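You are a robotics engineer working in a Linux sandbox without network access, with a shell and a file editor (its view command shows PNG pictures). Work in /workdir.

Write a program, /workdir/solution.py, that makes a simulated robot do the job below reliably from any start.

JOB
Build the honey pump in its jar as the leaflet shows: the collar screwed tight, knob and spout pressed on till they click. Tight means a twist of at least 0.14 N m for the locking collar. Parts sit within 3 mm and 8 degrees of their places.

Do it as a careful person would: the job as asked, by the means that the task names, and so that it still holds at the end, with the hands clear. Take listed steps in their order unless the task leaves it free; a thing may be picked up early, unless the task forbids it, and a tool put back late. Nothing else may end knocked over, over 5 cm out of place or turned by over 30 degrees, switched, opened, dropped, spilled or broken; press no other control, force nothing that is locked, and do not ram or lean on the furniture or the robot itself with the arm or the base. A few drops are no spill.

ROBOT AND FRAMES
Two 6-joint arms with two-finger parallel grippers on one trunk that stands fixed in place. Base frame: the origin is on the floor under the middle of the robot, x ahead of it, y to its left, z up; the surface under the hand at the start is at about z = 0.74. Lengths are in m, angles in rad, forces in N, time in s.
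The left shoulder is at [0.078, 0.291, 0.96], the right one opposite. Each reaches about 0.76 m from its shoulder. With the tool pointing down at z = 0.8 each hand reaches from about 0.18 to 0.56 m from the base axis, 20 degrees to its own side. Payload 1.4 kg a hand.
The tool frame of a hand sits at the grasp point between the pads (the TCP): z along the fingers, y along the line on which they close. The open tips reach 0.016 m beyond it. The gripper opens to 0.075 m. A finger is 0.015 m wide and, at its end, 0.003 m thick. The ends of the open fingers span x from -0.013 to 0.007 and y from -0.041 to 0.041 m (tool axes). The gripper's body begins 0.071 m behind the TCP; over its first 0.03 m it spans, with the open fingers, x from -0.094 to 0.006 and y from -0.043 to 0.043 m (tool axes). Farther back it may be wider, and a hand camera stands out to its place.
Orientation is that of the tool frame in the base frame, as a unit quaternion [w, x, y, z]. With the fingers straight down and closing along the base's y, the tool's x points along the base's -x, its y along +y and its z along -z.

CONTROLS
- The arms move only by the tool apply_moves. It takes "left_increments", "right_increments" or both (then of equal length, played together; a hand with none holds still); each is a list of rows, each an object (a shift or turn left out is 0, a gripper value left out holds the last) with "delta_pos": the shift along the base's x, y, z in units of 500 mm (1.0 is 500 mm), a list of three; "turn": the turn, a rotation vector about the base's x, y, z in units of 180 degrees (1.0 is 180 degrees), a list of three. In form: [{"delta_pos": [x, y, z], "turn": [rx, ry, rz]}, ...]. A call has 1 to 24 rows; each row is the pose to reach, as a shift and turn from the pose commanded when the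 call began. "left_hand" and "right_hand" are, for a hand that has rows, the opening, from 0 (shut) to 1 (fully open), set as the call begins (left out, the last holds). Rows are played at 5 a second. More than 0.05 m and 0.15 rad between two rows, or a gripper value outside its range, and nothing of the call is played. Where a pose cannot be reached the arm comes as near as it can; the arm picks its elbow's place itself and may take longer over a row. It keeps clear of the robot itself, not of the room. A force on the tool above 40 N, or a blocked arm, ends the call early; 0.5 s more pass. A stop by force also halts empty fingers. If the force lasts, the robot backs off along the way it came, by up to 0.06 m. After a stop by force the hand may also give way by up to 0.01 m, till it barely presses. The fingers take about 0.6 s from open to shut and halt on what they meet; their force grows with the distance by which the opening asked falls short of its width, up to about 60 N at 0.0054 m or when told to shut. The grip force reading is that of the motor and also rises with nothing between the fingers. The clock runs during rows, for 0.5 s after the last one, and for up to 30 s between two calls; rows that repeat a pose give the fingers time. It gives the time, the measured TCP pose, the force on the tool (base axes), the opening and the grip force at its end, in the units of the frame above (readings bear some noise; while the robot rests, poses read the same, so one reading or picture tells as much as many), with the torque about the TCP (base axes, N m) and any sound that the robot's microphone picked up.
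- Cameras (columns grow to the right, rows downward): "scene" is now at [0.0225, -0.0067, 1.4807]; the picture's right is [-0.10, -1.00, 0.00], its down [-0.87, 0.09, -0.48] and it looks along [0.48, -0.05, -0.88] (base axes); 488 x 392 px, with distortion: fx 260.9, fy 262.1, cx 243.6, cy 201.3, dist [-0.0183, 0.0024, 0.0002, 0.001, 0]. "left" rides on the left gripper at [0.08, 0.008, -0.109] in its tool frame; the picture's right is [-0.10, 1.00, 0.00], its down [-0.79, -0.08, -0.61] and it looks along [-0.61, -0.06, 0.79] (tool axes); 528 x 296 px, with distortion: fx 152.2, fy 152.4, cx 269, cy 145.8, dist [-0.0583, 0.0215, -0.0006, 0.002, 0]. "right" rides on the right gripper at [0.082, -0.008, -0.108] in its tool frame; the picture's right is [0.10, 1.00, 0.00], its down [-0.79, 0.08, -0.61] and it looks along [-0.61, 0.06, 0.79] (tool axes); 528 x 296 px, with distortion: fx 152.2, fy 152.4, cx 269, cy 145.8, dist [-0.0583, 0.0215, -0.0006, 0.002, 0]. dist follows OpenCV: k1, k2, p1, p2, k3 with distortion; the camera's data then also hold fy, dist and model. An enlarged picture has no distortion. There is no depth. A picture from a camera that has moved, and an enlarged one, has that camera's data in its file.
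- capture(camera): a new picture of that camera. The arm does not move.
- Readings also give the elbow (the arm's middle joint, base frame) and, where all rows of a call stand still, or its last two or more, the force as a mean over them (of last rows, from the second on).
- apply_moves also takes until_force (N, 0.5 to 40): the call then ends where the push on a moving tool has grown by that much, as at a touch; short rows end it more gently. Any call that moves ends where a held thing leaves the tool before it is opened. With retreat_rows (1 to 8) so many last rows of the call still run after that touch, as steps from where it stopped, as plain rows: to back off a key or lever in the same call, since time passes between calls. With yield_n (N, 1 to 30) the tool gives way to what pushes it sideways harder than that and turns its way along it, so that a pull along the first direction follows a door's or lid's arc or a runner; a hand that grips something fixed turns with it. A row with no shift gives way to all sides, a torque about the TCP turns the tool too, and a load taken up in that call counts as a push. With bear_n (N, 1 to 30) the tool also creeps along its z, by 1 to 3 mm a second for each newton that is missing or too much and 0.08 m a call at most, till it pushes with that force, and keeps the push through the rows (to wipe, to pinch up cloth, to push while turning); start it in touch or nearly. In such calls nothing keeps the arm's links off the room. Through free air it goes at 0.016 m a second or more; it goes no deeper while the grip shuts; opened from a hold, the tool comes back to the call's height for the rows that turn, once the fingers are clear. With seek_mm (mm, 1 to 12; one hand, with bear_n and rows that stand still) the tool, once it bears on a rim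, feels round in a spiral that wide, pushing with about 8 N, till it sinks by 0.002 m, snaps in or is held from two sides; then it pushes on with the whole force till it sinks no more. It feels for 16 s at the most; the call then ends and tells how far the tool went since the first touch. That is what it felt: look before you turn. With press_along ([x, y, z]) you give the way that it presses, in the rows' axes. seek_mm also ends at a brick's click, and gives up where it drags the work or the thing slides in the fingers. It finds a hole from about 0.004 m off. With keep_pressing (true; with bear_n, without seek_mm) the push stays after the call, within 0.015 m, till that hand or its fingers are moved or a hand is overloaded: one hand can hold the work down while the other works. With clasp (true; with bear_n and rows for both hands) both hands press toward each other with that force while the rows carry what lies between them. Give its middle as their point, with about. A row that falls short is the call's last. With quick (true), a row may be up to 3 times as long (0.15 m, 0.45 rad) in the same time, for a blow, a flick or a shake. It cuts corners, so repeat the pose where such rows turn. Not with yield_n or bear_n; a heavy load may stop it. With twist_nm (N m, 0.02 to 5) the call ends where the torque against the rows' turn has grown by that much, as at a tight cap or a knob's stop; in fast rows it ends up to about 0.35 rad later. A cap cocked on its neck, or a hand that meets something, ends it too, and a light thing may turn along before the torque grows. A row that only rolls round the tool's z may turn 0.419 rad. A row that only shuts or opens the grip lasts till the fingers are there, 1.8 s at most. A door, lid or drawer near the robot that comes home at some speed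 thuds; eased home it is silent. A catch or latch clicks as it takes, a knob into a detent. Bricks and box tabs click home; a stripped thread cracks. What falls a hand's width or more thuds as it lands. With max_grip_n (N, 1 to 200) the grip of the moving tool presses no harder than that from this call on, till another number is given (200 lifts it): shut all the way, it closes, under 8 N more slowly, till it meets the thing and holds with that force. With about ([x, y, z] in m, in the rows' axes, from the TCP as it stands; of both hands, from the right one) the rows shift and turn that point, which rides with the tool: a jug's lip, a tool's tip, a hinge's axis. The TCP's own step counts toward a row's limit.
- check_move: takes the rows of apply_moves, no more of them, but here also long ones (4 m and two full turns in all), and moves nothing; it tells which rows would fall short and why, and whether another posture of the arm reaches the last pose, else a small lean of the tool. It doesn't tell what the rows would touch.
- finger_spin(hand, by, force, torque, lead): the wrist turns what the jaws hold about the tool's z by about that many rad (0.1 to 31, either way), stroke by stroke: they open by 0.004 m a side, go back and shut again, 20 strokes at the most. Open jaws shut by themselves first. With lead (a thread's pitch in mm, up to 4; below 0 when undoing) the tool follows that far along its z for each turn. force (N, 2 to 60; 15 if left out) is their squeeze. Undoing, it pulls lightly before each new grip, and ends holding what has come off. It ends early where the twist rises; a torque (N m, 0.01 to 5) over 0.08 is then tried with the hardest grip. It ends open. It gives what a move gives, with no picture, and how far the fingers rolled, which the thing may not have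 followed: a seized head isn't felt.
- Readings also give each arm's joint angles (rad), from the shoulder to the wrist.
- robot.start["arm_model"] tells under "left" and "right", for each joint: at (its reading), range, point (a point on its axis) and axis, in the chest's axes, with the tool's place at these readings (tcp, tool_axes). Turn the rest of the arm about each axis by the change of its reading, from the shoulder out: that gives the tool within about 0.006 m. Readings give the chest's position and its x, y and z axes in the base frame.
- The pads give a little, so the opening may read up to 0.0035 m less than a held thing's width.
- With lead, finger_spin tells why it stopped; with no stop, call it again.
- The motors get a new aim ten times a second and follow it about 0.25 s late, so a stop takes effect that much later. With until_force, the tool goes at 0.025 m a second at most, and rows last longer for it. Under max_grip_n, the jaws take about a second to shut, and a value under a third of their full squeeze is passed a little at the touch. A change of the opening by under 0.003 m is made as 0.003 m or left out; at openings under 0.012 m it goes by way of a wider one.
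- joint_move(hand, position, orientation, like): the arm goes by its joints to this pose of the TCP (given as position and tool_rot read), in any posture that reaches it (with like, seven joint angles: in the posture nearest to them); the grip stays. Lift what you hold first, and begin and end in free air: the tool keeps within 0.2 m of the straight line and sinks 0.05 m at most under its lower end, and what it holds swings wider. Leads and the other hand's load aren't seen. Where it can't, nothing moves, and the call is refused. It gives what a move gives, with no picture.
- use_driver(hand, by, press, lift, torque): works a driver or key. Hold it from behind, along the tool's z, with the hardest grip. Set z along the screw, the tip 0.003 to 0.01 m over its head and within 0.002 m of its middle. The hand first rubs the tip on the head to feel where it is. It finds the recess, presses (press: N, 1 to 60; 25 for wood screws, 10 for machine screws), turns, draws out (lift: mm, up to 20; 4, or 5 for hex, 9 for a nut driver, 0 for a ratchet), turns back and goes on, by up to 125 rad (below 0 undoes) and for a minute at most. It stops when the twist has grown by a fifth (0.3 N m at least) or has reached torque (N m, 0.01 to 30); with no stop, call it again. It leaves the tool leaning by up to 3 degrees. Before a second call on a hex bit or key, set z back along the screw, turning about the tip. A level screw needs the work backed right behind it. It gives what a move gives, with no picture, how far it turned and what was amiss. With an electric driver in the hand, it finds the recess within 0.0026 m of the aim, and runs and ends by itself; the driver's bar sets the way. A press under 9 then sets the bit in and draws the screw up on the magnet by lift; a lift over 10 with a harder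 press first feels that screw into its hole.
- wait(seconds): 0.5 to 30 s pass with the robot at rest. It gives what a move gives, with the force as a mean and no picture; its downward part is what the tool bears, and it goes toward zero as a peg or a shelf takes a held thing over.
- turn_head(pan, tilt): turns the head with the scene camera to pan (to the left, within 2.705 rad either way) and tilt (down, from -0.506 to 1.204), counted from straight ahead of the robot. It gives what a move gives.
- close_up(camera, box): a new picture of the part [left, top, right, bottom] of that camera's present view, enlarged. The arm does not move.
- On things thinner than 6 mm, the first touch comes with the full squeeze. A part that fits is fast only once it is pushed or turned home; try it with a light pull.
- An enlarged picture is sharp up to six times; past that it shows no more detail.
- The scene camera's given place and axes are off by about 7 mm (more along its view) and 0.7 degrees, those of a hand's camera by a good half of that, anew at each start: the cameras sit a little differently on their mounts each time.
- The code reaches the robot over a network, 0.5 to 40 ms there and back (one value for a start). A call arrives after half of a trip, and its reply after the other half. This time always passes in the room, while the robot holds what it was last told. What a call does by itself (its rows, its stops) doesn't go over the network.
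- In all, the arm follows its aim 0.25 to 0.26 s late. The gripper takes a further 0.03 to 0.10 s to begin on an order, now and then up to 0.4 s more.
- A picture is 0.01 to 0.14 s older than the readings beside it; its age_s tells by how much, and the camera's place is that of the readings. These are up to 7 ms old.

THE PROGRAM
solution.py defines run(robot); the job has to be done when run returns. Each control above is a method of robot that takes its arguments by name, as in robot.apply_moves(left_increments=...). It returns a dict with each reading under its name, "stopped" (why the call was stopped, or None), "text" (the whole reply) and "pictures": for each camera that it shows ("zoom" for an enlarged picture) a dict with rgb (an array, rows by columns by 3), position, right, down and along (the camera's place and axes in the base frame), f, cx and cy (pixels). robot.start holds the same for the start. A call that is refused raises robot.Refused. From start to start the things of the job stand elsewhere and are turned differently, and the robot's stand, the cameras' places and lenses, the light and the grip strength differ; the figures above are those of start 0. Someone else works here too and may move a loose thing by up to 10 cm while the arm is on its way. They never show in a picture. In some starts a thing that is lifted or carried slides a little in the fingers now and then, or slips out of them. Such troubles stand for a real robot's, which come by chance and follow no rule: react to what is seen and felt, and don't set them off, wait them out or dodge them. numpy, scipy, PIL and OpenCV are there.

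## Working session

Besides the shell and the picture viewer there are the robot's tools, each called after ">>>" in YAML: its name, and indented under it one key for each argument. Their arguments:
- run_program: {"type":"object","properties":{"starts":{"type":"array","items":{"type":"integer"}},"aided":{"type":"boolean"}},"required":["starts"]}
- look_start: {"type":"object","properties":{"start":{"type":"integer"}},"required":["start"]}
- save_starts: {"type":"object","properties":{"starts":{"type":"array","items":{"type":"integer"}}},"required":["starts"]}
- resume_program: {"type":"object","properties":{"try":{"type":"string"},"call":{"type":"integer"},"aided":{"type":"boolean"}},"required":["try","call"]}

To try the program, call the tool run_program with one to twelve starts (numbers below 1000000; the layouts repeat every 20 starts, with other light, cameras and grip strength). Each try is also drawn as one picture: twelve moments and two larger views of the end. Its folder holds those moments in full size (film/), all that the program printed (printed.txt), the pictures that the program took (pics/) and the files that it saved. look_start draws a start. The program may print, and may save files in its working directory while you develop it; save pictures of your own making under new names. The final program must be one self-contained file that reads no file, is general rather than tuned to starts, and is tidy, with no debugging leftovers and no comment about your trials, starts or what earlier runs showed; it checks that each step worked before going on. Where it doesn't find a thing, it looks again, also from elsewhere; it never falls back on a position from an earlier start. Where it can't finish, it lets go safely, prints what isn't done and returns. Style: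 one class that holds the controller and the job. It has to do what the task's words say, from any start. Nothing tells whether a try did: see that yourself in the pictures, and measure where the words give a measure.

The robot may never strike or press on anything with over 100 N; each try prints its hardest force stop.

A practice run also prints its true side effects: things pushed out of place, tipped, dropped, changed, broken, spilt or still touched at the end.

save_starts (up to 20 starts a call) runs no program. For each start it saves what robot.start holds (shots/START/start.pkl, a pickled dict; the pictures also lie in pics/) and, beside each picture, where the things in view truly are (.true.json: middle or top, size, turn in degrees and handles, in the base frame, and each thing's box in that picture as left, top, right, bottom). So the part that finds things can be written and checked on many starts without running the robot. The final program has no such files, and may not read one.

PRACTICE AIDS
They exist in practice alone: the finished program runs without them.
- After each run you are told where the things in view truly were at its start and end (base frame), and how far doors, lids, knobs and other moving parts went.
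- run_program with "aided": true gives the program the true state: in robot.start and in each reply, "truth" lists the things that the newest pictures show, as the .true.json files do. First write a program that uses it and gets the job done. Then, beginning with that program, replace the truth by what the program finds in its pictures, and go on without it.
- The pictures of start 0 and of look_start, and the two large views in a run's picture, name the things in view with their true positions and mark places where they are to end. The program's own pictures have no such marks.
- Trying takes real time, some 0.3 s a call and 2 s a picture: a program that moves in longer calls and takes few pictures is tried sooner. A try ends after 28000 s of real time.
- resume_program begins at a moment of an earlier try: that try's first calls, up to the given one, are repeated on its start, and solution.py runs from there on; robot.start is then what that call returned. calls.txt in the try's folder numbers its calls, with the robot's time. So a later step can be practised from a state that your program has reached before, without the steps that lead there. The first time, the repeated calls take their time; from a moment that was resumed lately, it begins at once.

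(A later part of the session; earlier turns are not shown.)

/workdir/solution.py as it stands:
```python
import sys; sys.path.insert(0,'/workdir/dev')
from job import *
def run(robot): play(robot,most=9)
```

View /tmp/a.png

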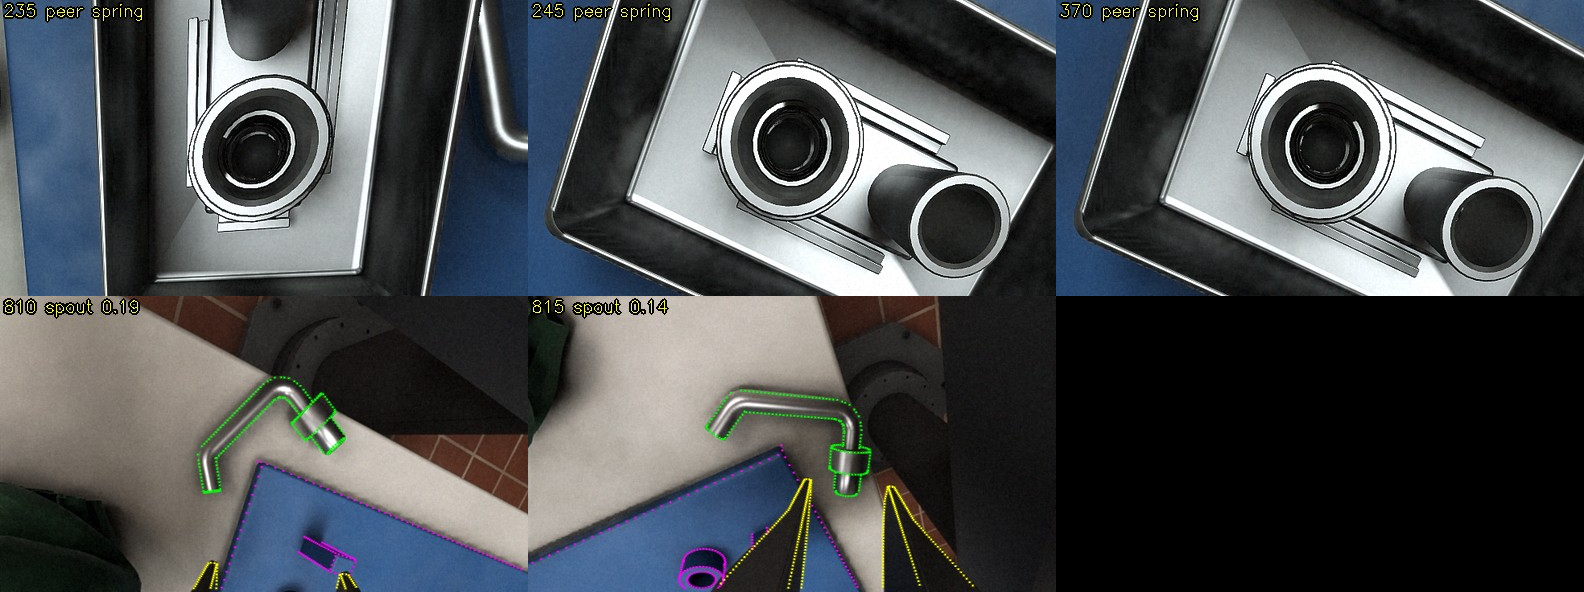

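```bash
cd /workdir && ls && wc -l src/*.py && cat build.py
```

```text
__pycache__
build.py
dev
kin0.py
lg
mont.py
old
pics
runs
shots
solution.py
src
start0
sv.py
tab.py
   103 src/a_head.py
    93 src/b_shapes.py
    77 src/c_parts.py
   312 src/d_vision.py
   220 src/d_wfind.py
   192 src/e_arm.py
   103 src/f_grips.py
   229 src/g_control.py
   137 src/h_look.py
   106 src/i_survey.py
   182 src/j_plan.py
   184 src/k_handle.py
   202 src/l_job.py
  2140 total
import glob,sys
src=''.join(open(f).read() for f in sorted(glob.glob('/workdir/src/*.py')))
open('/workdir/dev/core.py','w').write(src)
if len(sys.argv)>1 and sys.argv[1]=='final': open('/workdir/solution.py','w').write(src)
print(src.count('\n'),'lines; longest',max(map(len,src.split('\n'))))
  TODO from 067: (1) memory (OOM kill at 4 parallel) (2) measure before release / after seek (lid pivoted in fingers) (3) leaflet pose varies by layout (x185-260,y+270..-390, W~435): fit it, search area up to it (4) line_up pushes on contact -> use force (5) spring peer ring r10.6 too near the edge (6) line_up oscillation. /tmp/t6.py RUN STATE a b = per-call joints/forces
```

```bash
cd /workdir && cat src/a_head.py src/b_shapes.py src/c_parts.py
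```

```text
"""Builds the honey pump in its jar, step by step as the leaflet shows.

All places are held in the kit's frame: its origin is on the board under the middle of the jar,
x points away from the robot and z up. Cameras and parts are placed in it by fitting the outlines
of their models to the edges in the pictures.
"""
import contextlib
import itertools
import re
from types import SimpleNamespace as Record

import cv2
import numpy as np
from scipy.sparse.csgraph import dijkstra
from scipy.spatial import ConvexHull
from scipy.spatial.transform import Rotation

MM = 0.001
DEG = np.pi / 180
X, Y, Z = np.eye(3)
REACH = np.repeat([1, 0.04], 3)


# ---------------------------------------------------------------- rigid motions
# These take single vectors and poses (4 x 4) as well as stacks of them.

def rot(vectors):
    vectors = np.array(vectors, float)
    return Rotation.from_rotvec(vectors.reshape(-1, 3)).as_matrix().reshape(vectors.shape + (3,))


def rotvec(matrices):
    return Rotation.from_matrix(matrices.reshape(-1, 3, 3)).as_rotvec().reshape(matrices.shape[:-1])


def pose(position=(0, 0, 0), rotation=np.eye(3)):
    frame = np.zeros(np.broadcast_shapes(np.shape(position)[:-1], rotation.shape[:-2]) + (4, 4))
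    frame[..., :3, :3], frame[..., :3, 3], frame[..., 3, 3] = rotation, position, 1
    return frame


def spin(axis, angles):
    return pose(rotation=rot(np.multiply.outer(angles, axis)))


def inverse(frame):
    back = frame[..., :3, :3].swapaxes(-1, -2)
    return pose(-(back @ frame[..., :3, 3:])[..., 0], back)


def carry(frame, points):
    points = np.asarray(points, float)
    shift = frame[..., :3, 3] if points.ndim == 1 else frame[..., None, :3, 3]
    return points @ frame[..., :3, :3].swapaxes(-1, -2) + shift


def twist(first, second):
    """The shift and turn from one pose to another, in the axes of the first."""
    step = inverse(first) @ second
    return np.concatenate([step[..., :3, 3], rotvec(step[..., :3, :3])], -1)


def twisted(frame, step):
    return frame @ pose(step[..., :3], rot(step[..., 3:]))


def between(first, second, share):
    return twisted(first, share * twist(first, second))


def length(vectors):
    return np.linalg.norm(vectors, axis=-1)


def unit(vectors):
    return np.asarray(vectors, float) / (length(vectors)[..., None] + 1e-12)


def angle_between(first, second):
    return np.arccos(np.clip((unit(first) * unit(second)).sum(-1), -1, 1))


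def swing(first, second):
    """The shortest rotation that takes one direction to another."""
    axis = np.cross(first, np.add(second, (1e-8, 0.7e-8, 0.4e-8)))
    return rot(unit(1e6 * axis) * angle_between(first, second)[..., None])


def grid(*ranges):
    return np.array(list(itertools.product(*ranges)), float)


def twist_grid(*ranges):
    """All shifts (mm) and turns (degrees) from six ranges."""
    return grid(*ranges) * np.repeat([MM, DEG], 3)


def steps(low, high, step):
    return np.arange(low, high + step / 2, step)


def thinned(count, most):
    return np.unique(np.linspace(0, count - 1, min(count, most)).astype(int))


# ---------------------------------------------------------------- shapes
# A shape has edges, for finding it in pictures, and convex solids, for what it hides
# and touches. An edge sample is a point, a tangent and the radius that rounds it.
# The makers below take millimetres.

def edge(points, radius=0.0, step=2.0):
    points = np.asarray(points, float)
    run = np.r_[0, np.cumsum(length(np.diff(points, axis=0)))]
    marks = np.linspace(0, run[-1], 2 * max(2, round(run[-1] / step)) + 1)
    places = np.transpose([np.interp(marks, run, column) for column in points.T])
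    middles = places[1::2] * MM
    return np.c_[middles, unit(np.diff(places[::2], axis=0)), np.full(len(middles), radius * MM)]


def hoop(radius, height, centre=(0, 0), count=72):
    turn = np.linspace(0, 2 * np.pi, count + 1)
    return np.c_[centre[0] + radius * np.cos(turn), centre[1] + radius * np.sin(turn),
                 np.full(count + 1, height)]


def circle(radius, height, centre=(0, 0), rounding=0.0):
    return edge(hoop(radius, height, centre), rounding, min(radius / 4, 2.0))


def oblong(half_x, half_y, radius, height):
    signs = (1, 1), (-1, 1), (-1, -1), (1, -1)
    arcs = [hoop(radius, height, np.multiply(sign, (half_x - radius, half_y - radius)), 16)[4 * k:4 * k + 5]
            for k, sign in enumerate(signs)]
    return np.vstack(arcs + [arcs[0][:1]])


def faces(points):
    planes = ConvexHull(np.asarray(points, float) * MM).equations
    return planes[np.unique(planes.round(5) + 0.0, axis=0, return_index=True)[1]]


def bounded(corners, **more):
    middle = (corners.min(0) + corners.max(0)) / 2
    return Record(corners=corners, middle=middle, half=corners.max(0) - middle, reach=length(corners - middle).max(),
                  **more)


def solid(points, *holes):
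    return bounded(np.asarray(points, float) * MM, planes=faces(points), holes=[faces(hole) for hole in holes])


def drum(profile, centre=(0, 0)):
    return np.vstack([hoop(radius, height, centre, 16)[1:] for radius, height in profile])


def shape(*pieces, opaque=True):
    edges = [piece for piece in pieces if isinstance(piece, np.ndarray)]
    solids = [piece for piece in pieces if hasattr(piece, "planes")]
    for piece in pieces:
        if hasattr(piece, "solids"):
            edges.append(piece.edges)
            solids += piece.solids
    return bounded(np.vstack([piece.corners for piece in solids]), edges=np.vstack(edges + [np.zeros((0, 7))]),
                   solids=solids, opaque=opaque)


def cylinder(radius, low, high, centre=(0, 0), bore=0.0, rims=(0, 1)):
    """An upright cylinder or tube; rims tells which of its two ends show as circles."""
    mouths = [circle(bore, (low, high)[end], centre) for end in rims if bore]
    holes = [drum([(bore, low - 1), (bore, high + 1)], centre)] if bore else []
    return shape(edge([(*centre, low), (*centre, high)], radius), *mouths,
                 *[circle(radius, (low, high)[end], centre) for end in rims],
                 solid(drum([(radius, low), (radius, high)], centre), *holes))


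def box(xs, ys, zs, step=3.0, holes=(), foot=True):
    corners = grid(xs, ys, zs)
    pairs = [(a, b) for a, b in itertools.combinations(corners, 2)
             if np.sum(a != b) == 1 and (foot or max(a[2], b[2]) > zs[0])]
    return shape(*[edge(pair, 0, step) for pair in pairs], solid(corners, *holes))


def pipe(path, radius):
    path = np.asarray(path, float)
    rods = [a + drum([(radius, 0), (radius, length(b - a))]) @ swing(Z, b - a).T for a, b in zip(path, path[1:])]
    return shape(edge(path, radius), *map(solid, rods))


def sphere(radius):
    profile = [(radius * np.cos(turn), radius * np.sin(turn)) for turn in np.linspace(-1.4, 1.4, 6)]
    return shape(*[edge(np.roll(hoop(0.01, 0), k, 1), radius, 0.005) for k in range(3)], solid(drum(profile)))


def beads(points, radius):
    """Small balls (middle and radius) that stand for a moving thing when its way is checked."""
    return np.c_[points, np.full(len(points), radius)] * MM


# ---------------------------------------------------------------- the kit

BARREL, OUTLET = (0, 20), (0, -26)
BOARD_X, BOARD_Y, BOARD_THICK, TABLE_HEIGHT = (-170, 110), (-270, 270), 14, 0.74
TEES = (-125, 115), (-125, 205)
JAR_TOP, LID_THICK = 90, 3.6
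COLLAR_WIDTH, COLLAR_HOME = 42.3 * MM, 94 * MM

BOARD = box(BOARD_X, BOARD_Y, (-BOARD_THICK, 0), 6, foot=False)
STANDS = shape(
    cylinder(16.7, 0, 13.8, (-50, 205), 12.4), cylinder(6.7, 0, 13.7, (-50, 125)),
    cylinder(13.8, 0, 16.4, (-80, -216), 8.9), box((-134.5, -123), (-223.8, -208.2), (0, 46.8), foot=False),
    *[cylinder(7.3, 0, 7, tee, rims=(0,)) for tee in TEES],
    *[box(xs, ys, (0, 16.3), foot=False) for xs in ((-56, -24), (24, 56)) for ys in ((-82, -76), (76, 82))],
    *[solid(grid(xs, ys, (0, 16))) for xs in ((-56, -49), (49, 56)) for ys in ((-76, -51), (51, 76))])
JAR = shape(
    edge(oblong(46, 72.7, 5, JAR_TOP + 0.2), 0, 3), edge(oblong(48, 75, 6, JAR_TOP - 0.3), 0, 3),
    edge([(-48, y, z) for y, z in ((50, 35.2), (50, 68.4), (-50, 68.4), (-50, 35.2), (50, 35.2))], 0, 3),
    *[edge([(x, y, 18), (x, y, 88)], 6, 3) for x, y in grid((-42, 42), (-69, 69))],
    solid(np.vstack([oblong(48, 75, 6, z) for z in (0, JAR_TOP)]), np.vstack([oblong(46, 73, 4, z) for z in (4, 99)])))
TABLE = shape(solid(grid((-235, 450), (-900, 330), (-60, -BOARD_THICK))))
LANDMARKS = "board", "stands", "jar"
# Room that the hands leave alone, for what stands beside and behind the board.
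KEEP_OUT = shape(solid(np.vstack([oblong(100, 90, 60, -14), oblong(85, 75, 60, 70), oblong(50, 40, 39, 130)])
                       + (-15, -420, 0)),
                 solid(grid((-200, 150), (-900, -530), (-14, 50))),
                 solid([(x, y, z) for x, z in ((185, -14), (400, -14), (270, 265), (320, 265)) for y in (-170, 215)]))


def body_shape():
    return shape(box((-19, 19), (-41, 41), (0, 7.6)), cylinder(15.8, 7.6, 82, BARREL, 11.9, ()),
                 cylinder(19.2, 82, 85.6, BARREL, 11.9), cylinder(15.8, 85.6, 112, BARREL, 11.9, (1,)),
                 circle(15.8, 7.6, BARREL), cylinder(12.25, 7.6, 103.7, OUTLET, 9.1))


def lid_shape():
    holes = (16.9, BARREL), (13.35, OUTLET)
    return shape(box((-48, 48), (-75, 75), (0, LID_THICK), 3, [drum([(r, -1), (r, 5)], at) for r, at in holes]),
                 *[circle(r, z, at) for r, at in holes for z in (0, LID_THICK)],
                 box((33.5, 43), (-24.4, 24.4), (LID_THICK, 28)))


def spring_shape():
    turns = np.linspace(0, 9.5, 300)
    wire = np.c_[10.05 * np.cos(2 * np.pi * turns), 10.05 * np.sin(2 * np.pi * turns),
                 np.interp(turns, (1.05, 8.45), (1.1, 54.1))]
    return shape(edge(wire, 0.9, 4), solid(drum([(11, 0), (11, 55)])), opaque=False)


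def knob_shape():
    dome = [(11.2 + 7.7 * np.cos(turn), 15.2 + 7.7 * np.sin(turn)) for turn in np.linspace(0, 1.57, 4)]
    return shape(edge([(0, 0, 0), (0, 0, 15.2)], 18.9), circle(18.9, 0), circle(5, 0),
                 circle(11.2, 15.2, rounding=7.7), solid(drum([(18.9, 0)] + dome), drum([(5, -1), (5, 12)])))


def spout_shape():
    bend = [(-11.6 * (1 - np.cos(turn)), 0, 24.1 + 11.6 * np.sin(turn)) for turn in np.linspace(0, np.pi / 2, 4)]
    path = np.array([(0, 0, 13.4), *bend, (-65.8, 0, 35.7), (-78.5, 0, 18.3)])
    mouth = hoop(5.3, 0) @ swing(Z, path[-1] - path[-2]).T + path[-1]
    return shape(cylinder(8.35, -14.5, 0, rims=()), circle(7.1, -16), cylinder(12.5, 0, 13.4),
                 pipe(path, 5.3), edge(mouth, 0, 1.5))


SHAPES = {
    "body": body_shape(),
    "ball": sphere(8),
    "spring": spring_shape(),
    "plunger": shape(cylinder(11.25, 0, 13), cylinder(4.85, 13, 83.4, rims=(1,)), circle(3.7, 85),
                     solid(drum([(4.85, 83.4), (3.7, 85)]))),
    "lid": lid_shape(),
    "collar": shape(cylinder(21.15, 0, 23, bore=16.5, rims=(0,)), cylinder(21.15, 23, 26, bore=5.6, rims=(1,))),
    "ring": cylinder(11.8, 0, 11, bore=5.5),
    "knob": knob_shape(),
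    "spout": spout_shape(),
}
```

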